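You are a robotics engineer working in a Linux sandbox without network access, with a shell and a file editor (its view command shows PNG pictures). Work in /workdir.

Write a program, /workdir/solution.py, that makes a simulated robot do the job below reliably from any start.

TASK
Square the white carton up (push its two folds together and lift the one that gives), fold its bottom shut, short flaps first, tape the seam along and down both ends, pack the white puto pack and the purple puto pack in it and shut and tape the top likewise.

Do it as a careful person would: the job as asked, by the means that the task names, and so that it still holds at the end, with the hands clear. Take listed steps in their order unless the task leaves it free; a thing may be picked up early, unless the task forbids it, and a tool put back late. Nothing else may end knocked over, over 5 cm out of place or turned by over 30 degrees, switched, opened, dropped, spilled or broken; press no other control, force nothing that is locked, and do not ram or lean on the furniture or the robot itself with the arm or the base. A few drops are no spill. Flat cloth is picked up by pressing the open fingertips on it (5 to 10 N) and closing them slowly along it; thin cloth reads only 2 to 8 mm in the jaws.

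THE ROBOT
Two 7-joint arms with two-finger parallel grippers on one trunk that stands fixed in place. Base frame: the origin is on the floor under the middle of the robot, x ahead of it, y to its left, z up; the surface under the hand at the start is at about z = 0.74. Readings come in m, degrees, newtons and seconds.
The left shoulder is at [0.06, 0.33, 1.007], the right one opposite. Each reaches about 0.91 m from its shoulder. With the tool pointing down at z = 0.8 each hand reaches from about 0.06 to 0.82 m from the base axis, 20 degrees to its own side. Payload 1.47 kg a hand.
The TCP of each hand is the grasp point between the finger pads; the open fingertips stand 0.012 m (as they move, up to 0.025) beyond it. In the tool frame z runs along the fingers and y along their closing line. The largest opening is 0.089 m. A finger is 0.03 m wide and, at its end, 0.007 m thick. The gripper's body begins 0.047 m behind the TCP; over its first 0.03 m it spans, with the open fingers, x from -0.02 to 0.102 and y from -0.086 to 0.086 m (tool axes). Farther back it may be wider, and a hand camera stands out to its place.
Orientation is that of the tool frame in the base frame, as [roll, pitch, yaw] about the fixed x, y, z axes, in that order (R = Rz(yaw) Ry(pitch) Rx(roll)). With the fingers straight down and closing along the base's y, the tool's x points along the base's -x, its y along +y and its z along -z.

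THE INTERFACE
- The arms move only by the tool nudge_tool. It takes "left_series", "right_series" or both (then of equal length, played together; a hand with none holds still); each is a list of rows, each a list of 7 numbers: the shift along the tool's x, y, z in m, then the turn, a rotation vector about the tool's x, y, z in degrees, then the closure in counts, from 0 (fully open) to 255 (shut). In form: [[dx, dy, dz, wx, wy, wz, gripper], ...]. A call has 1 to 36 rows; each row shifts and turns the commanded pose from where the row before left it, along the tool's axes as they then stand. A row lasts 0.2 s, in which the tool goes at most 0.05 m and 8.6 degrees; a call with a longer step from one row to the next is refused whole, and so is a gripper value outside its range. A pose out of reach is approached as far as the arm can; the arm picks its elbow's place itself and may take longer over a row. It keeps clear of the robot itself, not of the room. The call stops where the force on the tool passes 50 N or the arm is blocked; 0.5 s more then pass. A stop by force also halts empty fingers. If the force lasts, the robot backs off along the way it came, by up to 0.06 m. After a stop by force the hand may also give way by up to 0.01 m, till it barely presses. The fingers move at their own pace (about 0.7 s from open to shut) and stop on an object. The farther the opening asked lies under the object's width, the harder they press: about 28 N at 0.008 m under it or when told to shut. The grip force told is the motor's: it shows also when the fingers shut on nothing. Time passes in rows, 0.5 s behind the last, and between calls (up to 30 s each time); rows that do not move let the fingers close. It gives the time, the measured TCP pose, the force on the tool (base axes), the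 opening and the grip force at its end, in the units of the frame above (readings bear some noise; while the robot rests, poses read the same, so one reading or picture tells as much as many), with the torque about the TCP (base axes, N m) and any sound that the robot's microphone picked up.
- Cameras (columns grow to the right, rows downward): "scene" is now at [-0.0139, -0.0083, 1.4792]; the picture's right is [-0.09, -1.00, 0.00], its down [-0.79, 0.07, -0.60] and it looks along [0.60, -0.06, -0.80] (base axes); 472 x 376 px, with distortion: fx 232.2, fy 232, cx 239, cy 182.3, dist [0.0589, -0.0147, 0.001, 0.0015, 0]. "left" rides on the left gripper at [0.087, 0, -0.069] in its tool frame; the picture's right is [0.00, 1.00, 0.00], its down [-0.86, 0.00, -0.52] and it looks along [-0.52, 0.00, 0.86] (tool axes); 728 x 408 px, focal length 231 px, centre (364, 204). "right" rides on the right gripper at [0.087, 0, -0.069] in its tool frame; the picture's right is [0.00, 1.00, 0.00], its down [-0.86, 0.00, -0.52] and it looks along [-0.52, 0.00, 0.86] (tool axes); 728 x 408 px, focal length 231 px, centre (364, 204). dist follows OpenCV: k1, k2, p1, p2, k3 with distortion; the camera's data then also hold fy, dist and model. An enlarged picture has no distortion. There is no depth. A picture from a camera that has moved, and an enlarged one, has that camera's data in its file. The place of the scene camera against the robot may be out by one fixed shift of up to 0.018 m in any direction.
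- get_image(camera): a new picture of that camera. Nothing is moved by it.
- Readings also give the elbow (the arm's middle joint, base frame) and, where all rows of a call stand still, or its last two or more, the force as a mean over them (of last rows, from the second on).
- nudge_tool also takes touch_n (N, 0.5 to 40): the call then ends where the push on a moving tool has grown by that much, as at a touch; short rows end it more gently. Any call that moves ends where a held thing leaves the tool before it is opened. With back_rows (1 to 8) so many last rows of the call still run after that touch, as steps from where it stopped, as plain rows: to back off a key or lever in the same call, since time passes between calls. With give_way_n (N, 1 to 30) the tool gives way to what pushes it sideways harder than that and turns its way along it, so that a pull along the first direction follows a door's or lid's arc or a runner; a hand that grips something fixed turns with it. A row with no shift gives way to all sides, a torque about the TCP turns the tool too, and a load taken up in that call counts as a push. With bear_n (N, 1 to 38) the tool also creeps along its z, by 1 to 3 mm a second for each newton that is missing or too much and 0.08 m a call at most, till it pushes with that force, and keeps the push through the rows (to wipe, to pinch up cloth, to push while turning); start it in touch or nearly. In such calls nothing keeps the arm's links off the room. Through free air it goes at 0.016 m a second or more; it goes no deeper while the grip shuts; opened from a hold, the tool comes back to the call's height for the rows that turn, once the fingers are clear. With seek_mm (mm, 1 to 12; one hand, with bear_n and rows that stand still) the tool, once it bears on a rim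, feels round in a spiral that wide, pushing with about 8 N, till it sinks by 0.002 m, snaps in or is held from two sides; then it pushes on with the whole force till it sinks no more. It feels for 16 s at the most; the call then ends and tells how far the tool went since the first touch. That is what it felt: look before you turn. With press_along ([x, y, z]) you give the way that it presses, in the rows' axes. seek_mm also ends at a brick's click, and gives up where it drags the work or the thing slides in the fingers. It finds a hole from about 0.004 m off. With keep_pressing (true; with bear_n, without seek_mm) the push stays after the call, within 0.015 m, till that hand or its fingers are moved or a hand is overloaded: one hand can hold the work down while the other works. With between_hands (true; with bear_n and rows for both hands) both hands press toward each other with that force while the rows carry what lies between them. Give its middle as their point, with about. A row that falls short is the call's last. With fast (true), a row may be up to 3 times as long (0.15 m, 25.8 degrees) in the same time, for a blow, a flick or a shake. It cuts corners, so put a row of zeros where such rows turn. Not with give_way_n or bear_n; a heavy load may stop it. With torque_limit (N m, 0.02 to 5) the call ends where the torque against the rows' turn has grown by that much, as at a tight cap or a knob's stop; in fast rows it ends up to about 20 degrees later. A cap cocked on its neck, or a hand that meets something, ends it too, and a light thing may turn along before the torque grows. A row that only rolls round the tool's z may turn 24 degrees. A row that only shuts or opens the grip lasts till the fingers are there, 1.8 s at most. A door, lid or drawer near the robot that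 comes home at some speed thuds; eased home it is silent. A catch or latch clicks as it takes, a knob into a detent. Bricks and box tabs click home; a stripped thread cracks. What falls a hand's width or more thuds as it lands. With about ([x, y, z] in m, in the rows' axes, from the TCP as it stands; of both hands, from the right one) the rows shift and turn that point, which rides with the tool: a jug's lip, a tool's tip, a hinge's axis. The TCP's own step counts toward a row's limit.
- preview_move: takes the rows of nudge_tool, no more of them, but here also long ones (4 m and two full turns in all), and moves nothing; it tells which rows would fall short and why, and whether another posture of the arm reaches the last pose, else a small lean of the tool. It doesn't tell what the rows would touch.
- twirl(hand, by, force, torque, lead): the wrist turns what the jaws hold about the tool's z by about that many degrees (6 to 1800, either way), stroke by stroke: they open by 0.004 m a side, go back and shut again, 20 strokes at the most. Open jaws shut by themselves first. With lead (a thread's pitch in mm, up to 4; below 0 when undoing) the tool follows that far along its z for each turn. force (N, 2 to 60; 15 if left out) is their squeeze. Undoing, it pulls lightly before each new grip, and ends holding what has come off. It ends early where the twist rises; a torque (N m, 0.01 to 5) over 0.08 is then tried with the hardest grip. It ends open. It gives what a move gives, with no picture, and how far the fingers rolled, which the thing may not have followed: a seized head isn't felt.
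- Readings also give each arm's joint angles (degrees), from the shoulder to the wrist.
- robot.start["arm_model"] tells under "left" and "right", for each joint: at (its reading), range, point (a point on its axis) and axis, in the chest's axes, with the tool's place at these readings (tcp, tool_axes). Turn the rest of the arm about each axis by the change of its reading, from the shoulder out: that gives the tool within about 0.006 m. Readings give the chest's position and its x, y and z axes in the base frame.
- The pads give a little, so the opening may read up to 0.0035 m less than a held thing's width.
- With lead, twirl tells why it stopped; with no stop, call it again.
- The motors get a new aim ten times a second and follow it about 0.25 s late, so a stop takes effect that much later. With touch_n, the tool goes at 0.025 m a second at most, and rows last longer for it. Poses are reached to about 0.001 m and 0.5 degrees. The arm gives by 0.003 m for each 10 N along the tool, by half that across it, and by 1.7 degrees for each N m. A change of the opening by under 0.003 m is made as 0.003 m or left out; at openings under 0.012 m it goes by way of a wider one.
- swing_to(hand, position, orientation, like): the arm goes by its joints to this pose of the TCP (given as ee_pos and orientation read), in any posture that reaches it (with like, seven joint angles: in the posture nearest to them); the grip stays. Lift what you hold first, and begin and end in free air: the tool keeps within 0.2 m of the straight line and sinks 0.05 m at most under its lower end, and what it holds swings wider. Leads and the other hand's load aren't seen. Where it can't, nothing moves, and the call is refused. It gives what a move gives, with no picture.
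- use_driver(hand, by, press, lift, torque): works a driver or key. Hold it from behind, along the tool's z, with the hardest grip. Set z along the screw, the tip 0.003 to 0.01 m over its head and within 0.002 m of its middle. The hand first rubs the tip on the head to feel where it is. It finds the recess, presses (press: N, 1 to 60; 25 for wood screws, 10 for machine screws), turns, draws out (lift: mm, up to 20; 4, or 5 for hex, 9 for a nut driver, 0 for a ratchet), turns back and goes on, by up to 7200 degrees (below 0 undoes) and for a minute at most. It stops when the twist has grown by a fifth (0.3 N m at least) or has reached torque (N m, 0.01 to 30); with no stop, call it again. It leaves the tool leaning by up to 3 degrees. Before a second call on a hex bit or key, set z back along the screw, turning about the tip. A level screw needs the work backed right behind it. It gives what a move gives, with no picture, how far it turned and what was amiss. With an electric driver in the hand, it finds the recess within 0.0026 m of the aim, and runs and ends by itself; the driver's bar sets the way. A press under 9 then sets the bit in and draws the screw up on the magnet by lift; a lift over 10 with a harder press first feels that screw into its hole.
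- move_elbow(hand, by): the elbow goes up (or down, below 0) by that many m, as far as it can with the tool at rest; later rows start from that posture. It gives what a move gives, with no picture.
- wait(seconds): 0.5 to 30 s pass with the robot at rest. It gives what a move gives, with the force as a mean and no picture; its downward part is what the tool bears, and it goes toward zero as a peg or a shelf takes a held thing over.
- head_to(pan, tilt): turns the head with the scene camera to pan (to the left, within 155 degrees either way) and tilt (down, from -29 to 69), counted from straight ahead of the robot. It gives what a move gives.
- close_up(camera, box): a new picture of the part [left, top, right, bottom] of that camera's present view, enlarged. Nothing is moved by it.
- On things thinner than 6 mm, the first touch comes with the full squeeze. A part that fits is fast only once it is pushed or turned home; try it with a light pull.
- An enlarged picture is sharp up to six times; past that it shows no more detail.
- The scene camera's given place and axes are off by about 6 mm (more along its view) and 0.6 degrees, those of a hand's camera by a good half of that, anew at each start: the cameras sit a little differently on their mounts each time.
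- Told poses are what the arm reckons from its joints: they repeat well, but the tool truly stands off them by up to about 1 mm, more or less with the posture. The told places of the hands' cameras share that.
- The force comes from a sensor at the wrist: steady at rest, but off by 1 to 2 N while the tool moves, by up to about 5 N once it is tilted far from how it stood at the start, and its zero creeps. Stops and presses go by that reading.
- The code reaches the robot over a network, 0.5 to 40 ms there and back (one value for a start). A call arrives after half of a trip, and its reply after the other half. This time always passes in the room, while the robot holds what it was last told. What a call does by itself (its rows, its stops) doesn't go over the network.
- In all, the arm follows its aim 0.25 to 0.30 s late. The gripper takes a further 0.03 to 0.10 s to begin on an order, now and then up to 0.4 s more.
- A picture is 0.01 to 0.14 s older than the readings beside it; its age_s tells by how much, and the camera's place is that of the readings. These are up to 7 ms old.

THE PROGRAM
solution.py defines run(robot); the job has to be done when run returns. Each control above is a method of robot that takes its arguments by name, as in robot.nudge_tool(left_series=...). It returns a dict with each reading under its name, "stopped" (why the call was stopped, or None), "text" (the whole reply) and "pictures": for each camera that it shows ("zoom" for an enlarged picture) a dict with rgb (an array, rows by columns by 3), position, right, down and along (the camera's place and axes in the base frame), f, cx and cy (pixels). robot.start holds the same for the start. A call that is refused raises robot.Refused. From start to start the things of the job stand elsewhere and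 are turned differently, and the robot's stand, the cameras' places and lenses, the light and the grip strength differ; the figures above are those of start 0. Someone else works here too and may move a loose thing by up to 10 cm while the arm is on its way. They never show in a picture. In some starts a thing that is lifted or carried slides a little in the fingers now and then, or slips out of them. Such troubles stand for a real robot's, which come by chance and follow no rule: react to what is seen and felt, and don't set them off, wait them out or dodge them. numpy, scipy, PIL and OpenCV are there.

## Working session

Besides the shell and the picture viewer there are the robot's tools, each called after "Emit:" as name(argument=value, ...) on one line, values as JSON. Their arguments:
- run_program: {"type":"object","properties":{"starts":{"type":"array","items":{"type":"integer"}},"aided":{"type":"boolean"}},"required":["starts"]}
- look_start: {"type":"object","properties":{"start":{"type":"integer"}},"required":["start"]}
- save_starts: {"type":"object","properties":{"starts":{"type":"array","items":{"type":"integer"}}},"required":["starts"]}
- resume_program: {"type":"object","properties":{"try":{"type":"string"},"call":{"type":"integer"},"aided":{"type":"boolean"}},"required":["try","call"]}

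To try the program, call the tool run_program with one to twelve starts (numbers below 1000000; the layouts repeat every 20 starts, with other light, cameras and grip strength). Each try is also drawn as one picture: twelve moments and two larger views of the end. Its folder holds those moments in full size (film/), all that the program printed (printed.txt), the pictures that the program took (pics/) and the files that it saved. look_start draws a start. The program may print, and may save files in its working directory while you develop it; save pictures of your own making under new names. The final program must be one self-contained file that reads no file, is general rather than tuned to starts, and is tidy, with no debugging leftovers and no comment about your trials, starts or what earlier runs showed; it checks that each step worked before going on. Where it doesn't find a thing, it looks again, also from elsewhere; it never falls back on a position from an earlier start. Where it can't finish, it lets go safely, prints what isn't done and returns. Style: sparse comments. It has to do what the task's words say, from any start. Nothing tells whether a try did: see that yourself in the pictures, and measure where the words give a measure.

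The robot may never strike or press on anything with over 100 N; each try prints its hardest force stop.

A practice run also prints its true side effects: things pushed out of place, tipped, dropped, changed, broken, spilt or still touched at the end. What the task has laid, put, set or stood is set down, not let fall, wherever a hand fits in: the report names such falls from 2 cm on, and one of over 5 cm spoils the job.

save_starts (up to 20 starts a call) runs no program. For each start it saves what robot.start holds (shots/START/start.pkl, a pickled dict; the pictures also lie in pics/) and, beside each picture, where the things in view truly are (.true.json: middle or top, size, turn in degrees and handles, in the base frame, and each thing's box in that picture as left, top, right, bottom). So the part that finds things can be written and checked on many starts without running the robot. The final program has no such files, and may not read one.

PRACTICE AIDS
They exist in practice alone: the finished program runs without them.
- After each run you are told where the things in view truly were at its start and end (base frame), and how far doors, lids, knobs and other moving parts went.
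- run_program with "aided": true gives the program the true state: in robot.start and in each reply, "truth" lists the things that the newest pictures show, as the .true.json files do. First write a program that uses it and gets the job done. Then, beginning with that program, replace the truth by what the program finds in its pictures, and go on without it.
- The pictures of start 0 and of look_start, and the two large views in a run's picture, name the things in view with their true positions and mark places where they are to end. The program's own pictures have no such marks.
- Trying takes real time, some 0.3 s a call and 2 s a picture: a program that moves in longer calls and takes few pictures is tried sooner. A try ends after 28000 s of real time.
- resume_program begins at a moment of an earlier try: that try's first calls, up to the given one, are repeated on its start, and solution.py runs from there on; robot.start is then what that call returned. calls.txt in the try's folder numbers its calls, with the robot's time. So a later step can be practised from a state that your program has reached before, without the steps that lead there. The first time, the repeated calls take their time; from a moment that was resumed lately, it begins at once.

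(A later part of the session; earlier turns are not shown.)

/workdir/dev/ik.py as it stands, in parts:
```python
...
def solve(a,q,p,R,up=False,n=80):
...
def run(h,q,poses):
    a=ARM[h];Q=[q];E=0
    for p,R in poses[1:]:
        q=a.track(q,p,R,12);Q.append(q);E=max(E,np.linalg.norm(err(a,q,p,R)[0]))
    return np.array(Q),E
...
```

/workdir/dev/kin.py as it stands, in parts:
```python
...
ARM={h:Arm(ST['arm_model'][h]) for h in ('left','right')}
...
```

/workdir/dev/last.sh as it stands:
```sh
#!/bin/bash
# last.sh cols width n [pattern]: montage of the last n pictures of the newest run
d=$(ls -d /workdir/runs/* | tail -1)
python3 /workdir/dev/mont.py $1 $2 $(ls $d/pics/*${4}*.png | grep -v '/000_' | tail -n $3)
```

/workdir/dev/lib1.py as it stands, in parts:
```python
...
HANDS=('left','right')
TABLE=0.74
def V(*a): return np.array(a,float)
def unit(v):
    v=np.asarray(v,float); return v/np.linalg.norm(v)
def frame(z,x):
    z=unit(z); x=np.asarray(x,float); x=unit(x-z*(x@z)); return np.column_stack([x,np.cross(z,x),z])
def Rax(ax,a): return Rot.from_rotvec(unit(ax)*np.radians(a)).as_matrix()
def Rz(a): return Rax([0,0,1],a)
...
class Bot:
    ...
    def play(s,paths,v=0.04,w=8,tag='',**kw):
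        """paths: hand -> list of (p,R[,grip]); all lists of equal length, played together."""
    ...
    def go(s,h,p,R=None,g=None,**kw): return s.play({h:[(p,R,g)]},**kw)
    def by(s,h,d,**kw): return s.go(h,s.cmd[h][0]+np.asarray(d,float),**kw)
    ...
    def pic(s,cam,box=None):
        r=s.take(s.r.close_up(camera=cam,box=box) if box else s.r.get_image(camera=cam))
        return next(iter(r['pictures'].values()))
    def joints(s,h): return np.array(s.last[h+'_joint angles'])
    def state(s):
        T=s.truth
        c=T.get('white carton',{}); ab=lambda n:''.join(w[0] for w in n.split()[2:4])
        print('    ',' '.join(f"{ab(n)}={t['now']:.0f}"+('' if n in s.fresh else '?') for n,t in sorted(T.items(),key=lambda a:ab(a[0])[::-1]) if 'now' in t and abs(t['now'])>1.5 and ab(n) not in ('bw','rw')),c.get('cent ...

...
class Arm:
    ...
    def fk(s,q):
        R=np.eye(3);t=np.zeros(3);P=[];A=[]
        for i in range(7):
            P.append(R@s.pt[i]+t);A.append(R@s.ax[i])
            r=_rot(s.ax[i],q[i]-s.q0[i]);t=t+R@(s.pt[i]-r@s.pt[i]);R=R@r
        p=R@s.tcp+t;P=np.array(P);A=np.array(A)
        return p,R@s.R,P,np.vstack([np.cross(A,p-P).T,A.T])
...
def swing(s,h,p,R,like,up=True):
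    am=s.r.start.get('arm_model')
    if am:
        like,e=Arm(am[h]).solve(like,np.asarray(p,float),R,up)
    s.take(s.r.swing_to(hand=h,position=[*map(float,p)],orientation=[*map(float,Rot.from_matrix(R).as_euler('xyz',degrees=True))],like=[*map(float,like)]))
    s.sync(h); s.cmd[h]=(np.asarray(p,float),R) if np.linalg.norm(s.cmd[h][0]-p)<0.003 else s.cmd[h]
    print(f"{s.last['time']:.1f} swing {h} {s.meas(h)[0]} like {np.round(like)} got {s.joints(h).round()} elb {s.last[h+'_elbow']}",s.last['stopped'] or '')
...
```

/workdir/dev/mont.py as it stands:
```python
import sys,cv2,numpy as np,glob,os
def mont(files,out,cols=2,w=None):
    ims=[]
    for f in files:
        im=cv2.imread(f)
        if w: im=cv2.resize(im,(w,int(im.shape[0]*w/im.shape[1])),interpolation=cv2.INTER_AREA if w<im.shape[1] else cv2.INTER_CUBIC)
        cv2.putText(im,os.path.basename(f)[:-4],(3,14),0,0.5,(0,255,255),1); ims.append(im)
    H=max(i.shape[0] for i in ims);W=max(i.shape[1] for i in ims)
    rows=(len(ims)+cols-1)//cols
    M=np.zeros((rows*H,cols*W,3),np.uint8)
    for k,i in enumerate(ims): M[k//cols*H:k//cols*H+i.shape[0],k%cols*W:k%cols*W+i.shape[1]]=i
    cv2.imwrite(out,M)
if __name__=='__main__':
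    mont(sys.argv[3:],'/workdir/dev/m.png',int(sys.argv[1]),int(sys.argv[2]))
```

Emit:
resume_program(try="017_start6", call=14, aided=true)

```text
start 6: the program ran to its end; ended at 59 s after 31 calls; force stops 0; side effects: tape gun is still touched; picture: runs/020_start6/film.png
truly, at the start (base frame, m): white carton middle [0.516, -0.015, 0.741], turned -90.0 degrees; white puto pack middle [0.546, 0.17, 0.762], turned -2.0 degrees; white carton inside top [0.471, -0.015, 0.818], turned -90.0 degrees; purple puto pack middle [0.616, 0.321, 0.762], turned -161.0 degrees; white carton back bottom flap middle [0.428, -0.165, 0.75], turned to 0.0 degrees (shut 90.0, open 0.0); white carton back wall middle [0.516, -0.165, 0.75], turned to 178.0 degrees (shut 90.0, open 0.0); white carton front bottom flap middle [0.428, -0.015, 0.741], turned to 0.0 degrees (shut 90.0, open 0.0); white carton back top flap middle [0.604, -0.165, 0.75], turned to 0.0 degrees (shut 90.0, open 0.0); white carton left bottom flap middle [0.431, 0.02, 0.748], turned to 0.0 degrees (shut 90.0, open 0.0); white carton left wall middle [0.516, 0.02, 0.748], turned to 2.0 degrees (shut 90.0, open 0.0); white carton front top flap middle [0.604, -0.015, 0.741], turned to 0.0 degrees (shut 90.0, open 0.0); white carton left top flap middle [0.601, 0.02, 0.748], turned to 0.0 degrees (shut 90.0, open 0.0); red tape gun middle [0.54, -0.416, 0.769], turned 10.0 degrees
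truly, at the end (base frame, m): white carton middle [0.516, -0.015, 0.741], turned -90.0 degrees; white puto pack middle [0.546, 0.17, 0.762], turned -2.0 degrees; white carton inside top [0.471, -0.015, 0.818], turned -90.0 degrees; purple puto pack middle [0.616, 0.321, 0.762], turned -161.0 degrees; red tape gun middle [0.52, -0.246, 0.871], turned 92.0 degrees; white carton back wall middle [0.516, -0.165, 0.75], turned to 178.0 degrees (shut 90.0, open 0.0); white carton back top flap middle [0.604, -0.165, 0.75], turned to 0.0 degrees (shut 90.0, open 0.0); white carton back bottom flap middle [0.428, -0.165, 0.75], turned to 0.0 degrees (shut 90.0, open 0.0); white carton front top flap middle [0.604, -0.015, 0.742], turned to 0.1 degrees (shut 90.0, open 0.0); white carton front bottom flap middle [0.428, -0.015, 0.742], turned to 0.0 degrees (shut 90.0, open 0.0); white carton left wall middle [0.516, 0.02, 0.748], turned to 2.0 degrees (shut 90.0, open 0.0); white carton left bottom flap middle [0.431, 0.02, 0.747], turned to 0.3 degrees (shut 90.0, open 0.0); white carton left top flap middle [0.6, 0.02, 0.748], turned to 0.0 degrees (shut 90.0, open 0.0); carton leaflet middle [0.885, -0.09, 0.873], turned -90.0 degrees
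truly, parts that move: white carton back bottom flap turns from 90 (shut) to 0 (open) degrees: 0 at the start, 0 to 0 on the way, 0 at the end; white carton back wall turns from 90 (shut) to 0 (open) degrees: 178 at the start, 178 to 178 on the way, 178 at the end; white carton front bottom flap turns from 90 (shut) to 0 (open) degrees: 0 at the start, 0 to 0.1 on the way, 0 at the end; white carton back top flap turns from 90 (shut) to 0 (open) degrees: 0 at the start, 0 to 0 on the way, 0 at the end; white carton left bottom flap turns from 90 (shut) to 0 (open) degrees: 0 at the start, 0 to 0.4 on the way, 0.3 at the end; white carton left wall turns from 90 (shut) to 0 (open) degrees: 2 at the start, 2 to 2 on the way, 2 at the end; white carton front top flap turns from 90 (shut) to 0 (open) degrees: 0 at the start, 0 to 0.1 on the way, 0.1 at the end; white carton left top flap turns from 90 (shut) to 0 (open) degrees: 0 at the start, 0 to 0 on the way, 0 at the end
20.2  l[0.451 0.3   0.95 ] F[0.1 0.2 0.3]  
22.5  r[0.492 0.02  0.972] F[-0.4 -0.2 -4.6]  
[ 13.8  -0.1  20.9 129.1  70.3  27.   58.2]
24.1  r[0.492 0.02  0.962] F[-0.4 -0.2 -2.7] ERR[-1. -0. 19.] 0 row 5 (right hand): touch 
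24.8  r[0.494 0.022 0.961] F[-1.3 -0.1  7.1] ERR[2. 1. 7.] 1  
26.4  r[0.494 0.022 0.961] F[-1.3  0.1  6.8] ERR[2. 1. 7.] 1  
27.9  r[0.471 0.02  0.96 ] F[ 0.3 -0.3  5.2] ERR[3. 0. 6.] 1  
29.5  r[0.445 0.022 0.96 ] F[ 0.5 -0.4  5.3] ERR[3. 1. 6.] 1  
31.0  r[0.42  0.021 0.96 ] F[0.5 0.  4.8] ERR[3. 0. 6.] 1  
[{'name': 'red tape gun', 'centre': [0.458, 0.019, 0.911], 'size': [0.307, 0.125, 0.058], 'yaw': 0.0, 'tilt': 90, 'foot_top_z': [0.745, 1.077], 'handles': [[0.408, 0.019, 0.992]]}]
33.6  r[0.417 0.022 0.983] F[-0.5 -0.2 -4.9]  
35.0  r[0.534 0.021 0.972] F[-0.3 -0.5 -4.3]  
[  9.1  12.5  17.8 111.6  50.3  47.2  83.3]
36.4  r[0.533 0.021 0.963] F[-0.4  0.  -3.2] ERR[-1.  1. 19.] 0 row 5 (right hand): touch 
37.1  r[0.535 0.022 0.962] F[0.  0.5 6.8] ERR[2. 0. 7.] 0  
38.7  r[0.535 0.022 0.962] F[-0.1  0.3  6.8] ERR[2. 0. 7.] 0  
40.2  r[0.511 0.021 0.962] F[0.9 0.  7.2] ERR[4. 0. 8.] 0  
41.8  r[0.486 0.022 0.962] F[0.9 0.3 8.2] ERR[3. 0. 8.] 0  
43.3  r[0.461 0.021 0.962] F[0.8 0.  6.4] ERR[ 3. -1.  7.] 0  
[{'name': 'red tape gun', 'centre': [0.479, 0.019, 0.902], 'size': [0.307, 0.125, 0.058], 'yaw': -100.0, 'tilt': 89, 'foot_top_z': [0.748, 1.056], 'handles': [[0.462, 0.019, 0.996]]}]
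45.1  r[0.459 0.021 0.985] F[-0.1 -0.2 -4.7]  
48.3  r[ 0.521 -0.34   0.921] F[-0.1 -0.4 -5. ]  
[ -7.8 -10.9  -0.7 148.6  95.6  30.  101.6]
49.9  r[ 0.521 -0.34   0.909] F[-0.1 -0.3 -3.6] ERR[ 0. -1. 18.] 0 row 5 (right hand): touch 
50.6  r[ 0.522 -0.342  0.906] F[-1.6 -2.6  3.6] ERR[ 1. -2.  5.] 1  
52.1  r[ 0.522 -0.341  0.905] F[-1.3 -2.4  3.5] ERR[ 1. -1.  4.] 1  
53.7  r[ 0.523 -0.318  0.906] F[-0.4 -4.   4.7] ERR[ 2. -3.  5.] 1  
55.2  r[ 0.523 -0.292  0.907] F[-0.4 -4.3  5.7] ERR[ 2. -3.  6.] 1  
56.8  r[ 0.525 -0.267  0.907] F[-0.3 -3.9  6. ] ERR[ 4. -2.  6.] 2  
[{'name': 'red tape gun', 'centre': [0.523, -0.246, 0.848], 'size': [0.307, 0.125, 0.058], 'yaw': 91.0, 'tilt': 90, 'foot_top_z': [0.688, 1.009], 'handles': [[0.523, -0.288, 0.934]]}]
58.5  r[ 0.522 -0.265  0.93 ] F[-0.2 -0.1 -5.2]
```

```bash
cd /workdir; dev/last.sh 3 500 6
```

```text
(no output)
```

View /workdir/dev/m.png

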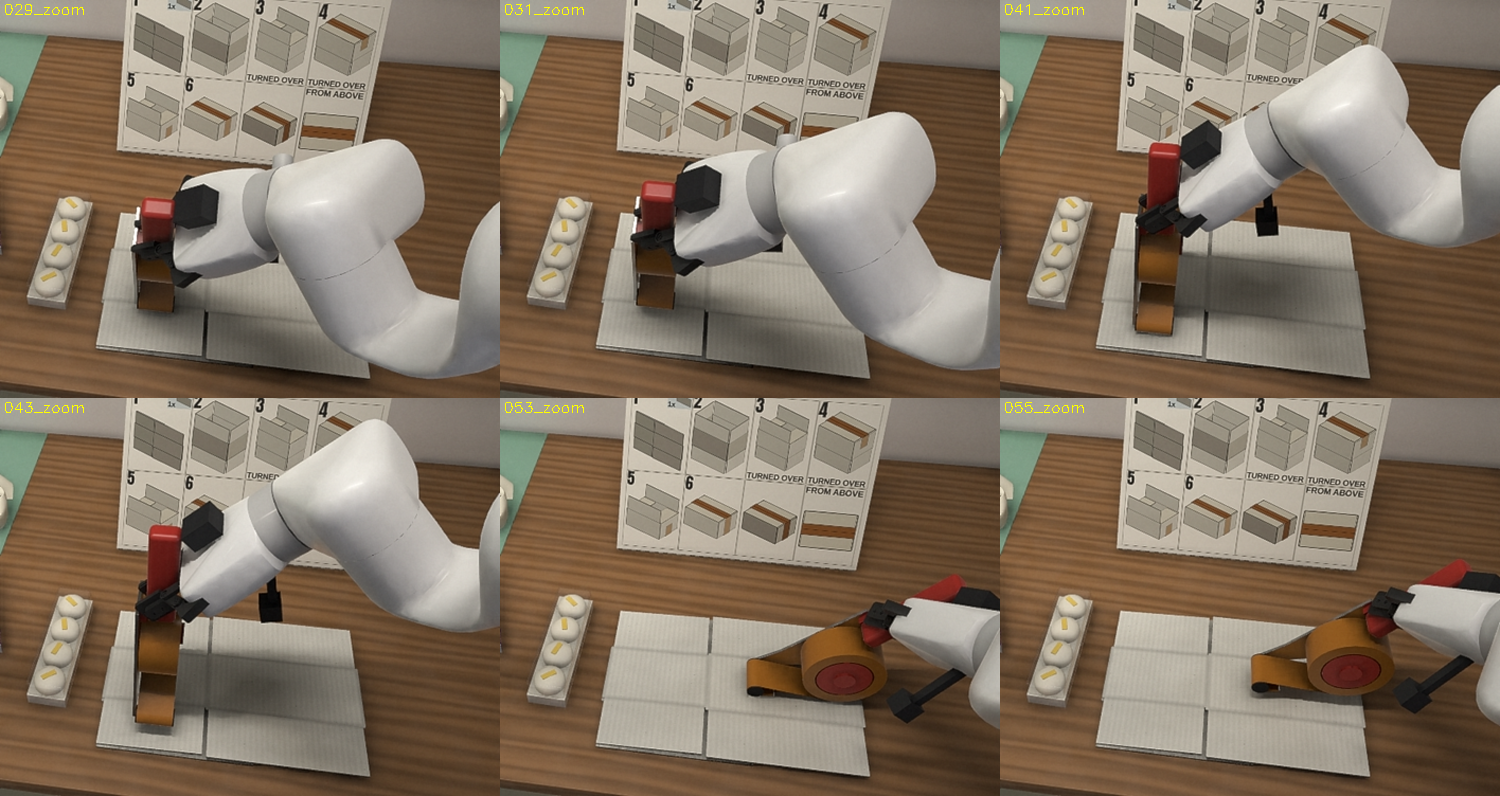

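```bash
cd /workdir; python3 -c "
import cv2,numpy as np
o=[cv2.resize(cv2.imread(f'runs/020_start6/pics/{n}_zoom.png')[190:330,210:400],None,fx=4,fy=4,interpolation=cv2.INTER_CUBIC) for n in ('053','055')]
cv2.imwrite('dev/m.png',np.hstack(o))"
```

```text
(no output)
```

View /workdir/dev/m.png

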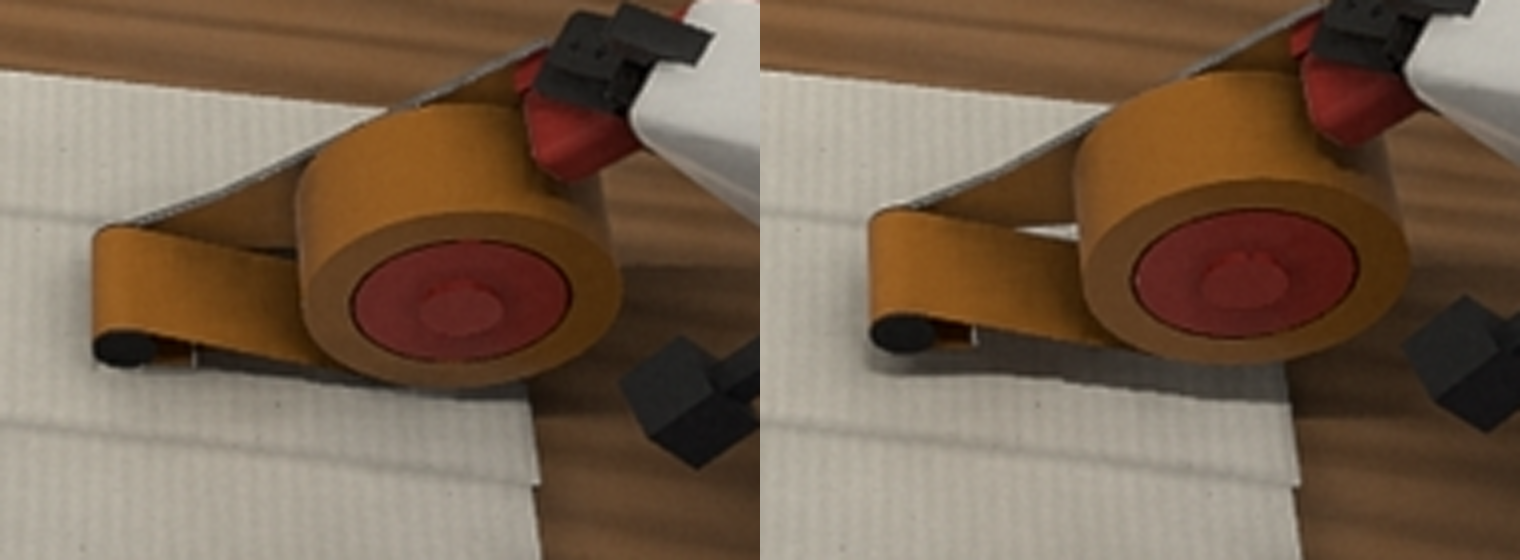

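```bash
cd /workdir
cat > dev/ik2.py <<'EOF'
import sys; sys.path.insert(0,'/workdir/dev')
from ik import *
FAR=frame(-Z,X); Rt=Rax(Y,-46.5)@FAR; tip=Rt.T@(V(0.1415,-0.0505,0.03)-V(-0.058,-0.017,0.0294))
a=ARM['right']; print(np.degrees(a.lim).T)
for Wx in (.35,.55):
  for Wy in (-.1,.1):
    for al in (0,30,60,90,120):
      for H in (0.1,):
        ax=Rz(al)@X;t=np.cross(Z,ax)
        def gun(s,z,psi):
            a=np.radians(psi);gx=-np.cos(a)*t+np.sin(a)*Z;R=frame(-ax,gx)@Rt;return V(Wx,Wy,.74+H+z)+s*t-R@tip,R
        poses=[gun(-.125,-.05,265),gun(-.125,.012,270),gun(0,.012,290),gun(.125,.012,320),gun(.125,-.05,322)]
        q,e=solve(a,np.radians([10,0,0,120,60,50,60]),*poses[0],True)
        Q,E=run('right',q,poses);P=np.array([a.fk(x)[2] for x in Q])
        print(Wx,Wy,al,np.degrees(Q[0]),np.degrees(Q[-1]),f'e {e:.3f} {E:.3f} J4 {np.degrees(Q[:,3].max()):.0f} wrist end {P[-1,4,0]:.2f} {P[-1,4,1]:.2f} {P[-1,4,2]:.2f} elb y {P[:,3,1].min():.2f} z {P[:,3,2].min():.2f}')
EOF
python3 dev/ik2.py
```

```text
[[-175. -116. -175.   -3. -175.  -95. -175.]
 [ 175.  118.  175.  181.  175.  178.  175.]]
0.35 -0.1 0 [ -1. -83.  24. 181.  32.  39. 175.] [ -72. -116.   42.   72.   66.  111.  175.] e 0.005 0.053 J4 181 wrist end 0.13 0.26 1.03 elb y -0.30 z 0.91
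0.35 -0.1 30 [  5. -39.   3. 162.  53.  26. 118.] [ -18. -108.   79.  118.   48.   71.  175.] e 0.000 0.013 J4 162 wrist end -0.03 0.10 1.01 elb y -0.34 z 0.93
0.35 -0.1 60 [  5. -14.   0. 139.  57.  46.  89.] [ 30. -97.  90. 156.  50.  47. 168.] e 0.000 0.000 J4 164 wrist end -0.08 -0.11 1.01 elb y -0.43 z 0.97
0.35 -0.1 90 [  9.   6.   1. 115.  49.  65.  78.] [ 159. -113.  120.  181.   45.  105.  175.] e 0.000 0.144 J4 181 wrist end -0.05 -0.40 0.97 elb y -0.61 z 0.87
0.35 -0.1 120 [17. 21.  2. 94. 41. 82. 69.] [ -48. -104.  -72.  181.   -5.  127.   25.] e 0.000 0.016 J4 181 wrist end -0.00 -0.44 1.06 elb y -0.36 z 0.95
0.35 0.1 0 [-21. -95.  67. 155.  73.  61. 175.] [-112.  -13.  175.  181.  175.  178. -175.] e 0.047 1.027 J4 181 wrist end 0.11 -0.23 0.93 elb y -0.31 z 0.92
0.35 0.1 30 [ 27. -20.  13. 155.  19.   2. 174.] [ -64. -105.   48.   51.   66.   97.  175.] e 0.000 0.079 J4 155 wrist end -0.02 0.29 1.03 elb y -0.34 z 0.96
0.35 0.1 60 [ 22.  -1.  13. 129.  59.  24. 108.] [ -9. -87.  91. 118.  39.  40. 175.] e 0.000 0.008 J4 140 wrist end -0.08 0.09 1.01 elb y -0.32 z 1.02
0.35 0.1 90 [ 30.  19.   3. 101.  51.  50.  94.] [ 24. -58.  95. 160.  54.  -5. 145.] e 0.000 0.000 J4 160 wrist end -0.05 -0.11 0.99 elb y -0.42 z 1.15
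0.35 0.1 120 [34. 42.  3. 64. 43. 78. 88.] [ 117. -116.  -82.  181. -127.   81.  151.] e 0.000 0.146 J4 181 wrist end 0.15 -0.24 1.05 elb y -0.59 z 0.89
0.55 -0.1 0 [ -6. -15.  16. 150.  19.   1. 174.] [-100. -101.   49.   42.   66.   96.  175.] e 0.000 0.095 J4 150 wrist end 0.33 0.25 1.03 elb y -0.31 z 0.98
0.55 -0.1 30 [  6.   3.  -1. 124.  58.  24. 109.] [-43. -85.  92. 116.  37.  37. 175.] e 0.000 0.014 J4 137 wrist end 0.17 0.10 1.01 elb y -0.33 z 1.03
0.55 -0.1 60 [ 1. 23.  2. 94. 50. 52. 96.] [-13. -52.  96. 159.  50. -12. 144.] e 0.000 0.000 J4 159 wrist end 0.10 -0.09 0.99 elb y -0.33 z 1.18
0.55 -0.1 90 [ 3. 50.  5. 51. 41. 81. 91.] [ 27. -68.  50. 181. 131.  23.  27.] e 0.000 0.030 J4 181 wrist end 0.08 -0.21 1.06 elb y -0.45 z 1.13
0.55 -0.1 120 [  7.  73.  43.  17.   0. 105.  91.] [-143.   62.  114.  170.   13.   48.   20.] e 0.073 0.069 J4 170 wrist end 0.21 -0.43 1.06 elb y -0.52 z 1.06
0.55 0.1 0 [ 34.  13.  12. 107. 126. -36.  85.] [ -70. -116. -175.   -3. -175.  -85.  175.] e 0.000 1.263 J4 181 wrist end -0.14 0.22 0.77 elb y -0.26 z 0.83
0.55 0.1 30 [ 23.  12.   5. 118.  34.   8. 148.] [  99.   98. -114.   45.   54.   76.  175.] e 0.000 0.084 J4 118 wrist end 0.18 0.30 1.03 elb y -0.29 z 0.99
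0.55 0.1 60 [ 20.  31.   3.  85.  46.  39. 114.] [144.  60. -79. 123.  -0.   8. 175.] e 0.000 0.300 J4 123 wrist end 0.13 0.08 1.03 elb y -0.27 z 1.14
0.55 0.1 90 [ 18.  72.  31.  17.  10.  78. 116.] [-12. -56.  87. 146. 149.  21.  26.] e 0.024 0.011 J4 146 wrist end 0.09 -0.02 1.05 elb y -0.31 z 1.05
0.55 0.1 120 [ -4.  51.  48.  79.  -2.  66. 104.] [ 173.   -6. -162.  159.  -78.  -57.  135.] e 0.231 0.968 J4 181 wrist end 0.30 -0.28 0.98 elb y -0.35 z 0.83
```

```bash
cd /workdir; tail -3 runs/014_start6/calls.txt; tail -4 runs/014_start6/printed.txt | cut -c1-200; cat > dev/exp.py <<'EOF'

def pinch(C,u,d,s,half,lean=30,tipz=0.0238):
    """pose of the hand on side s*u whose fingertip edges touch the wall at C+s*u*half; d = direction the fingers point within the wall"""
    a=np.radians(lean); z=np.cos(a)*d-np.sin(a)*s*u; R=frame(z,s*u)
    return C+s*u*half-R@V(-0.014,0,tipz),R
def run(robot):
    b=Bot(robot)
    C=V(0.531,0.024,TABLE+0.075); u=Rz(-91)@-X; a=Rz(-1)@X
    d=unit(a-Z); S={'left':1,'right':-1}
    for h in HANDS:
        p,R=pinch(C+0.12*Z,u,d,S[h],0.15); b.swing(h,p,R,[0,0,0,120,0,60,-90*S[h]])
    b.play({h:[(*pinch(C,u,d,S[h],0.125),110)] for h in HANDS})
    b.play({h:[pinch(C,u,d,S[h],0.10)] for h in HANDS},touch_n=3,v=0.004)
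    b.play({h:[(b.cmd[h][0]-S[h]*u*0.003,None)] for h in HANDS})
    b.pic('scene',[170,100,330,227]); b.state()
    P0={h:b.cmd[h] for h in HANDS}
    def carry(C1,R): return {h:(C1+R@(P0[h][0]-C),R@P0[h][1]) for h in HANDS}
    def seq(L): return {h:[carry(*k)[h] for k in L] for h in HANDS}
    W=V(0.5,-0.05,TABLE+0.125)
    b.play(seq([(C+0.1*Z,np.eye(3))]),v=0.02)
    b.pic('scene',[170,100,330,227]); b.state()
    b.play(seq([(C+0.1*Z+(W+0.05*Z-C-0.1*Z)*k/18,Rax(u,5*k)) for k in range(1,19)]),w=5.1)
    print(b.joints('left'),b.joints('right'))
    b.pic('scene',[170,100,330,227]); b.state()
    b.play(seq([(W+0.008*Z,Rax(u,90))]),v=0.02)
    b.play(seq([(W-0.002*Z,Rax(u,90))]),v=0.003,touch_n=2)
    b.play({h:[(b.cmd[h][0]+S[h]*u*0.03,None)] for h in HANDS},v=0.005)
    b.pic('scene',[170,100,330,227]); b.state()
    for n,t in b.truth.items():
        if 'carton' in n: print(n,n in b.fresh,{k:v for k,v in t.items() if k in ('centre','top','pivot','axis','yaw','tilt','now')})
EOF
cat dev/lib1.py dev/exp.py > solution.py
```

```text
41 64.5 s nudge_tool
42 85.0 s wait
43 85.0 s close_up
     lw=91 [0.531, 0.024, 0.741] -91.0 0 
64.5  r[ 0.518 -0.282  0.945] F[-0.2  0.5 -0.4]  
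     lw=91 [0.531, 0.024, 0.741] -91.0 0 
     lw=91 [0.531, 0.024, 0.741] -91.0 0 
```

Emit:
resume_program(try="014_start6", call=43, aided=true)

```text
start 6: the program ran to its end; ended at 104 s after 14 calls; force stops 3, the hardest at 64 N; side effects: none; picture: runs/021_start6/film.png
truly, at the start (base frame, m): white carton middle [0.516, -0.015, 0.741], turned -90.0 degrees; white puto pack middle [0.546, 0.17, 0.762], turned -2.0 degrees; white carton inside top [0.471, -0.015, 0.818], turned -90.0 degrees; purple puto pack middle [0.616, 0.321, 0.762], turned -161.0 degrees; white carton back bottom flap middle [0.428, -0.165, 0.75], turned to 0.0 degrees (shut 90.0, open 0.0); white carton back wall middle [0.516, -0.165, 0.75], turned to 178.0 degrees (shut 90.0, open 0.0); white carton front bottom flap middle [0.428, -0.015, 0.741], turned to 0.0 degrees (shut 90.0, open 0.0); white carton back top flap middle [0.604, -0.165, 0.75], turned to 0.0 degrees (shut 90.0, open 0.0); white carton left bottom flap middle [0.431, 0.02, 0.748], turned to 0.0 degrees (shut 90.0, open 0.0); white carton left wall middle [0.516, 0.02, 0.748], turned to 2.0 degrees (shut 90.0, open 0.0); white carton front top flap middle [0.604, -0.015, 0.741], turned to 0.0 degrees (shut 90.0, open 0.0); white carton left top flap middle [0.601, 0.02, 0.748], turned to 0.0 degrees (shut 90.0, open 0.0); red tape gun middle [0.54, -0.416, 0.769], turned 10.0 degrees
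truly, at the end (base frame, m): white carton middle [0.425, -0.048, 0.865], turned -91.0 degrees; white puto pack middle [0.45, 0.451, 0.762], turned -2.0 degrees; white carton inside top [0.502, -0.049, 0.91], turned -91.0 degrees; purple puto pack middle [0.616, 0.321, 0.762], turned -161.0 degrees; white carton right wall middle [0.5, -0.162, 0.865], turned to 89.3 degrees (shut 90.0, open 0.0); white carton left wall middle [0.504, 0.061, 0.865], turned to 89.3 degrees (shut 90.0, open 0.0); white carton right bottom flap middle [0.5, -0.162, 0.95], turned to -0.0 degrees (shut 90.0, open 0.0); white carton left bottom flap middle [0.504, 0.061, 0.95], turned to -0.0 degrees (shut 90.0, open 0.0); white carton right top flap middle [0.5, -0.162, 0.781], turned to -0.0 degrees (shut 90.0, open 0.0); white carton left top flap middle [0.504, 0.061, 0.781], turned to -0.0 degrees (shut 90.0, open 0.0); white carton back wall middle [0.578, -0.052, 0.865], turned to 90.7 degrees (shut 90.0, open 0.0); white carton back bottom flap middle [0.578, -0.052, 0.953], turned to 0.0 degrees (shut 90.0, open 0.0); white carton front bottom flap middle [0.425, -0.048, 0.953], turned to 0.2 degrees (shut 90.0, open 0.0); white carton back top flap middle [0.577, -0.052, 0.778], turned to 1.2 degrees (shut 90.0, open 0.0); white carton front top flap middle [0.425, -0.048, 0.778], turned to 0.2 degrees (shut 90.0, open 0.0); red tape gun middle [0.54, -0.416, 0.769], turned 10.0 degrees
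truly, parts that move: white carton back bottom flap turns from 90 (shut) to 0 (open) degrees: 0 at the start, 0 to 0 on the way, 0 at the end; white carton back wall turns from 90 (shut) to 0 (open) degrees: 178 at the start, 45 to 178 on the way, 90.7 at the end; white carton front bottom flap turns from 90 (shut) to 0 (open) degrees: 0 at the start, 0 to 0.2 on the way, 0.2 at the end; white carton back top flap turns from 90 (shut) to 0 (open) degrees: 0 at the start, 0 to 1.2 on the way, 1.2 at the end; white carton left bottom flap turns from 90 (shut) to 0 (open) degrees: 0 at the start, 0 to 0 on the way, -0 at the end; white carton left wall turns from 90 (shut) to 0 (open) degrees: 2 at the start, 2 to 135 on the way, 89.3 at the end; white carton front top flap turns from 90 (shut) to 0 (open) degrees: 0 at the start, 0 to 0.2 on the way, 0.2 at the end; white carton left top flap turns from 90 (shut) to 0 (open) degrees: 0 at the start, 0 to 0 on the way, -0 at the end
 ERR[ 0.  3. -0.] 0 r[ 0.52  -0.113  0.924] F[-0.6 -4.2 -1.3] ERR[ 0. -3. -1.] 0  
     lw=90 [0.531, 0.024, 0.841] -91.0 0 
100.0  l[0.511 0.087 0.925] F[ 0.   4.5 -1.1] ERR[-0.  3.  1.] 0 r[ 0.507 -0.187  0.924] F[-0.1 -4.6 -0.7] ERR[ 0. -3. -0.] 1  
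[  5.9  36.9   7.1  80.9  33.5  98.8 108.3] [ 18.3  34.6 -23.4  86.   40.7 107.7  93. ]
     lw=90 [0.426, -0.049, 0.916] -91.0 91 
101.2  l[0.512 0.087 0.883] F[ 0.   4.2 -1.1] ERR[-0.  3.  0.] 0 r[ 0.507 -0.187  0.881] F[-0.4 -4.  -0.5] ERR[ 0. -3. -1.] 0  
102.6  l[0.511 0.088 0.877] F[-0.2  3.5 -0.8] ERR[-1.  3.  5.] 0 r[ 0.507 -0.187  0.876] F[-0.4 -3.3 -1.1] ERR[-0. -3.  3.] 1 row 4 (left hand): touch 
104.3  l[0.512 0.114 0.876] F[ 0.   0.2 -0.6] ERR[ 0. -3. -1.] 0 r[ 0.506 -0.214  0.876] F[-0.3  0.  -0.7] ERR[0. 3. 1.] 1  
     lw=89 [0.425, -0.048, 0.865] -91.0 90 
white carton True {'centre': [0.425, -0.048, 0.865], 'yaw': -91.0, 'tilt': 90}
white carton inside True {'top': [0.502, -0.049, 0.91], 'yaw': -91.0}
white carton right wall True {'centre': [0.5, -0.162, 0.865], 'axis': [0.0, 0.0, 1.0], 'pivot': [0.425, -0.158, 0.865], 'now': 89.3}
white carton left bottom flap True {'centre': [0.504, 0.061, 0.95], 'axis': [1.0, -0.03, 0.0], 'pivot': [0.504, 0.061, 0.912], 'now': -0.0}
white carton right bottom flap True {'centre': [0.5, -0.162, 0.95], 'axis': [-1.0, 0.03, 0.0], 'pivot': [0.5, -0.162, 0.912], 'now': -0.0}
white carton right top flap True {'centre': [0.5, -0.162, 0.781], 'axis': [1.0, -0.03, 0.0], 'pivot': [0.5, -0.162, 0.819], 'now': -0.0}
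white carton left wall True {'centre': [0.504, 0.061, 0.865], 'axis': [0.0, 0.0, 1.0], 'pivot': [0.579, 0.058, 0.865], 'now': 89.3}
white carton back bottom flap True {'centre': [0.578, -0.052, 0.953], 'axis': [-0.02, -1.0, 0.0], 'pivot': [0.578, -0.052, 0.915], 'now': 0.0}
white carton left top flap True {'centre': [0.504, 0.061, 0.781], 'axis': [-1.0, 0.03, 0.0], 'pivot': [0.504, 0.061, 0.819], 'now': -0.0}
white carton back wall True {'centre': [0.578, -0.052, 0.865], 'axis': [0.0, 0.0, 1.0], 'pivot': [0.575, -0.162, 0.865], 'now': 90.7}
white carton back top flap True {'centre': [0.577, -0.052, 0.778], 'axis': [0.02, 1.0, 0.0], 'pivot': [0.578, -0.052, 0.816], 'now': 1.2}
white carton front bottom flap True {'centre': [0.425, -0.048, 0.953], 'axis': [0.02, 1.0, 0.0], 'pivot': [0.425, -0.048, 0.915], 'now': 0.2}
white carton front top flap True {'centre': [0.425, -0.048, 0.778], 'axis': [-0.02, -1.0, 0.0], 'pivot': [0.425, -0.048, 0.816], 'now': 0.2}
```

```bash
cd /workdir; dev/last.sh 4 400 4
```

```text
(no output)
```

View /workdir/dev/m.png

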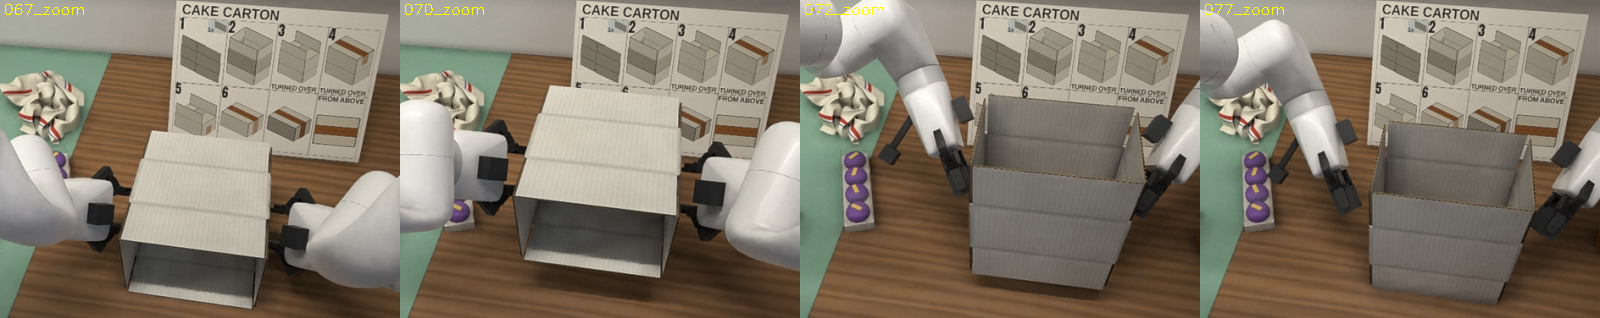

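```bash
cd /workdir
tail -1 runs/021_start6/calls.txt
cat >> dev/lib1.py <<'EOF'
def pinch(C,u,d,s,half,lean=30,tipz=0.0238):
    a=np.radians(lean); z=np.cos(a)*d-np.sin(a)*s*u; R=frame(z,s*u)
    return C+s*u*half-R@V(-0.014,0,tipz),R
def fold(H,o,th,r=0.048,lean=15,off=0.0):
    """H hinge point, o outward horizontal direction"""
    t=np.radians(th); a=np.radians(lean); R=frame(-np.cos(a)*Z-np.sin(a)*o,o)
    N=np.cos(t)*o+np.sin(t)*Z; e=np.cos(t)*Z-np.sin(t)*o
    return H+r*e+N*(0.0015+off+0.016*abs(R[:,0]@N))-0.0245*R[:,2],R
S={'left':1,'right':-1}
EOF
cat > dev/exp.py <<'EOF'

def run(robot):
    b=Bot(robot)
    C=V(0.502,-0.05,TABLE+0.125); u=Rz(-1.5)@Y
    H={h:C+S[h]*u*0.1115+0.047*Z for h in HANDS}
    b.play({h:[(*fold(H[h],S[h]*u,0,off=0.02),255)] for h in HANDS})
    for ths in ((0,15,30),(45,60),(75,90),(105,120),(127,133)):
        b.play({h:[fold(H[h],S[h]*u,t) for t in ths] for h in HANDS},v=0.008)
        b.pic('scene',[170,100,330,227]); b.state()
    b.play({h:[(b.cmd[h][0]+0.12*Z,None)] for h in HANDS},v=0.015)
    b.pic('scene',[170,100,330,227]); b.state()
    b.play({h:[(*pinch(C+0.1*Z,u,-Z,S[h],0.15),110),pinch(C,u,-Z,S[h],0.125)] for h in HANDS})
    b.play({h:[pinch(C,u,-Z,S[h],0.10)] for h in HANDS},touch_n=3,v=0.004)
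    b.play({h:[(b.cmd[h][0]-S[h]*u*0.003,None)] for h in HANDS})
    P0={h:b.cmd[h] for h in HANDS}
    def seq(L): return {h:[(C1+R@(P0[h][0]-C),R@P0[h][1]) for C1,R in L] for h in HANDS}
    W=V(0.52,-0.08,C[2])
    b.play(seq([(C+0.02*Z+(W-C)*k/12,Rz(5*k)) for k in range(0,13)]),w=5.1)
    b.play(seq([(W-0.003*Z,Rz(60))]),v=0.003,touch_n=2)
    u=Rz(60)@u
    b.play({h:[(b.cmd[h][0]+S[h]*u*0.03,None),(b.cmd[h][0]+S[h]*u*0.03+0.18*Z,None)] for h in HANDS},v=0.02)
    print(b.joints('left'),b.joints('right'))
    b.pic('scene',[170,100,330,227]); b.state()
EOF
cat dev/lib1.py dev/exp.py > solution.py
```

```text
57 104.3 s close_up
```

Emit:
resume_program(try="021_start6", call=57, aided=true)

```text
start 6: the program ran to its end; ended at 127 s after 20 calls; force stops 0; side effects: none; picture: runs/022_start6/film.png
truly, at the start (base frame, m): white carton middle [0.516, -0.015, 0.741], turned -90.0 degrees; white puto pack middle [0.546, 0.17, 0.762], turned -2.0 degrees; white carton inside top [0.471, -0.015, 0.818], turned -90.0 degrees; purple puto pack middle [0.616, 0.321, 0.762], turned -161.0 degrees; white carton back bottom flap middle [0.428, -0.165, 0.75], turned to 0.0 degrees (shut 90.0, open 0.0); white carton back wall middle [0.516, -0.165, 0.75], turned to 178.0 degrees (shut 90.0, open 0.0); white carton front bottom flap middle [0.428, -0.015, 0.741], turned to 0.0 degrees (shut 90.0, open 0.0); white carton back top flap middle [0.604, -0.165, 0.75], turned to 0.0 degrees (shut 90.0, open 0.0); white carton left bottom flap middle [0.431, 0.02, 0.748], turned to 0.0 degrees (shut 90.0, open 0.0); white carton left wall middle [0.516, 0.02, 0.748], turned to 2.0 degrees (shut 90.0, open 0.0); white carton front top flap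 middle [0.604, -0.015, 0.741], turned to 0.0 degrees (shut 90.0, open 0.0); white carton left top flap middle [0.601, 0.02, 0.748], turned to 0.0 degrees (shut 90.0, open 0.0); red tape gun middle [0.54, -0.416, 0.769], turned 10.0 degrees
truly, at the end (base frame, m): white carton middle [0.479, -0.147, 0.865], turned -30.0 degrees; white puto pack middle [0.45, 0.451, 0.762], turned -2.0 degrees; white carton inside top [0.517, -0.081, 0.91], turned -30.0 degrees; purple puto pack middle [0.616, 0.321, 0.762], turned -161.0 degrees; white carton right wall middle [0.616, -0.138, 0.865], turned to 88.5 degrees (shut 90.0, open 0.0); white carton left wall middle [0.423, -0.026, 0.865], turned to 88.5 degrees (shut 90.0, open 0.0); white carton right bottom flap middle [0.586, -0.12, 0.927], turned to 66.2 degrees (shut 90.0, open 0.0); white carton left bottom flap middle [0.452, -0.044, 0.928], turned to 64.5 degrees (shut 90.0, open 0.0); white carton left top flap middle [0.423, -0.026, 0.781], turned to -0.0 degrees (shut 90.0, open 0.0); white carton right top flap middle [0.615, -0.138, 0.781], turned to -0.0 degrees (shut 90.0, open 0.0); white carton back wall middle [0.559, -0.017, 0.865], turned to 91.5 degrees (shut 90.0, open 0.0); white carton back bottom flap middle [0.559, -0.017, 0.953], turned to 0.0 degrees (shut 90.0, open 0.0); white carton front bottom flap middle [0.479, -0.147, 0.953], turned to 0.2 degrees (shut 90.0, open 0.0); white carton back top flap middle [0.559, -0.017, 0.778], turned to 0.4 degrees (shut 90.0, open 0.0); white carton front top flap middle [0.479, -0.147, 0.778], turned to 1.0 degrees (shut 90.0, open 0.0); carton leaflet middle [0.885, -0.09, 0.873], turned -90.0 degrees
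truly, parts that move: white carton back bottom flap turns from 90 (shut) to 0 (open) degrees: 0 at the start, 0 to 0 on the way, 0 at the end; white carton back wall turns from 90 (shut) to 0 (open) degrees: 178 at the start, 89.2 to 178 on the way, 91.5 at the end; white carton front bottom flap turns from 90 (shut) to 0 (open) degrees: 0 at the start, 0 to 0.2 on the way, 0.2 at the end; white carton back top flap turns from 90 (shut) to 0 (open) degrees: 0 at the start, 0 to 1.4 on the way, 0.4 at the end; white carton left bottom flap turns from 90 (shut) to 0 (open) degrees: 0 at the start, 0 to 127.5 on the way, 64.5 at the end; white carton left wall turns from 90 (shut) to 0 (open) degrees: 2 at the start, 2 to 90.8 on the way, 88.5 at the end; white carton front top flap turns from 90 (shut) to 0 (open) degrees: 0 at the start, 0 to 1.5 on the way, 1 at the end; white carton left top flap turns from 90 (shut) to 0 (open) degrees: 0 at the start, 0 to 0 on the way, -0 at the end
106.1  l[0.505 0.105 0.984] F[-0.6 -0.2  0. ] r[ 0.498 -0.205  0.983] F[-0.1  0.  -0.5]  
108.1  l[0.505 0.057 0.984] F[-0.1  3.5 -0.3] r[ 0.499 -0.156  0.983] F[ 0.  -3.5 -0.5]  
     lb=29 rb=27 lw=89 [0.425, -0.046, 0.865] -91.0 90 
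109.8  l[0.504 0.03  0.966] F[0.9 2.8 1.2] r[ 0.501 -0.13   0.965] F[-0.2 -2.9  1.8]  
     lb=59 rb=58 lw=88 [0.425, -0.046, 0.865] -91.0 90 
111.4  l[0.504 0.02  0.943] F[0.1 2.2 3.8] r[ 0.501 -0.12   0.943] F[ 0.8 -2.4  4. ] ERR[ 1. -1.  2.] 0  
     lb=86 rb=85 lw=88 [0.425, -0.046, 0.865] -91.0 90 
112.8  l[0.503 0.019 0.924] F[0.6 0.2 3.5] ERR[-1. -1.  2.] 0 r[ 0.501 -0.119  0.924] F[-0.3  0.   3.9]  
     lb=115 rb=116 lw=88 [0.424, -0.046, 0.865] -91.0 90 
113.8  l[0.503 0.021 0.916] F[ 1.4 -1.   2.5] ERR[-1. -1.  2.] 1 r[ 0.501 -0.122  0.915] F[-0.7  0.9  3.3]  
     lb=128 rb=130 lw=88 [0.424, -0.046, 0.865] -91.0 90 
115.9  l[0.503 0.024 1.034] F[-0.1  0.2 -0.6] r[ 0.501 -0.123  1.034] F[-0.3  0.  -0.5]  
     lb=65 rb=66 lw=88 [0.424, -0.046, 0.865] -91.0 90 
117.8  l[0.506 0.099 0.878] F[ 0.2  0.  -0.4] r[ 0.499 -0.199  0.878] F[-0.3 -0.3 -0.3]  
119.5  l[0.506 0.088 0.878] F[ 0.3  0.5 -0.4] ERR[ 1. 14. -0.] 0 r[ 0.499 -0.186  0.878] F[-0.3 -0.7 -0.6] ERR[  0. -13.  -0.] 0 row 5 (left hand): touch 
120.2  l[0.506 0.088 0.878] F[ 0.1  4.1 -0.3] ERR[-0.  3.  0.] 0 r[ 0.499 -0.187  0.878] F[-0.2 -5.1 -0.4] ERR[ 0. -3.  0.] 0  
123.4  l[ 0.402 -0.009  0.897] F[-4.3  2.8 -0.8] ERR[-2.  0. -1.] 0 r[ 0.636 -0.152  0.899] F[ 4.4 -2.2 -0.3] ERR[ 2. -3.  1.] 1  
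125.6  l[ 0.403 -0.009  0.877] F[-1.8  1.  -0.5] ERR[-2. -0.  2.] 0 r[ 0.637 -0.152  0.88 ] F[ 1.6 -1.1 -0.8] ERR[ 3. -3.  5.] 1 row 8 (left hand): touch 
126.7  l[0.379 0.006 0.878] F[ 0.1 -0.4 -0.3] ERR[   2.   -1. -179.] 0 r[ 0.658 -0.166  0.88 ] F[-0.1  0.1 -0.2] ERR[  -4.    2. -180.] 0  
[-26.2 -22.7  82.6 149.6  53.8  10.1 158.1] [  9.4  71.1 -11.5  20.2  29.5 112.1  40.7]
     lb=64 rb=66 lw=88 [0.479, -0.147, 0.865] -30.0 90
```

```bash
cd /workdir; dev/last.sh 4 400 7
```

```text
(no output)
```

View /workdir/dev/m.png

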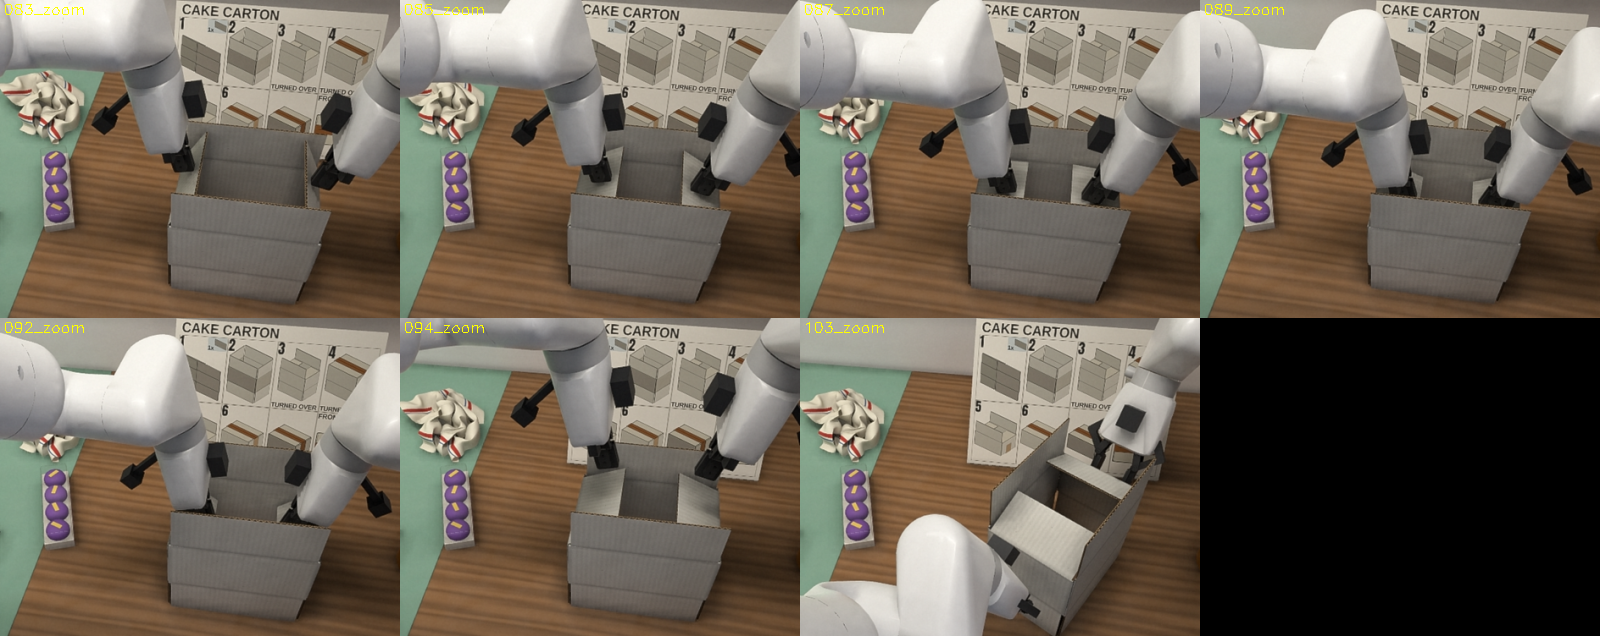

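```bash
cd /workdir
tail -1 runs/022_start6/calls.txt
cat > dev/exp.py <<'EOF'

def run(robot):
    b=Bot(robot)
    C=V(0.519,-0.082,TABLE+0.125); v=Rz(59)@X; t=np.cross(Z,v)
    b.go('right',b.cmd['right'][0]+V(-0.02,-0.02,0.1),FAR@Rz(60))
    b.by('left',0.15*Z)
    H={h:C+S[h]*v*0.0765+0.05*Z for h in HANDS}
    b.swing('right',*fold(H['right']+0.06*Z,-v,0,off=0.03),[0,0,0,120,0,60,90])
    b.swing('left',*fold(H['left']+0.06*Z,v,0,off=0.03),[0,0,0,120,0,60,-90])
    b.play({h:[(*fold(H[h],S[h]*v,0,off=0.02),255)] for h in HANDS})
    for ths in ((0,15,30),(45,60),(70,80),(85,90),(95,)):
        b.play({h:[fold(H[h],S[h]*v,t,r=0.04,lean=20) for t in ths] for h in HANDS},v=0.008)
        b.pic('scene',[170,100,330,227]); b.state()
    b.play({h:[(b.cmd[h][0]+0.12*Z+0.06*S[h]*v,None)] for h in HANDS},v=0.015)
    b.pic('scene',[170,100,330,227]); b.state()
EOF
cat dev/lib1.py dev/exp.py > solution.py
```

```text
77 126.7 s close_up
```

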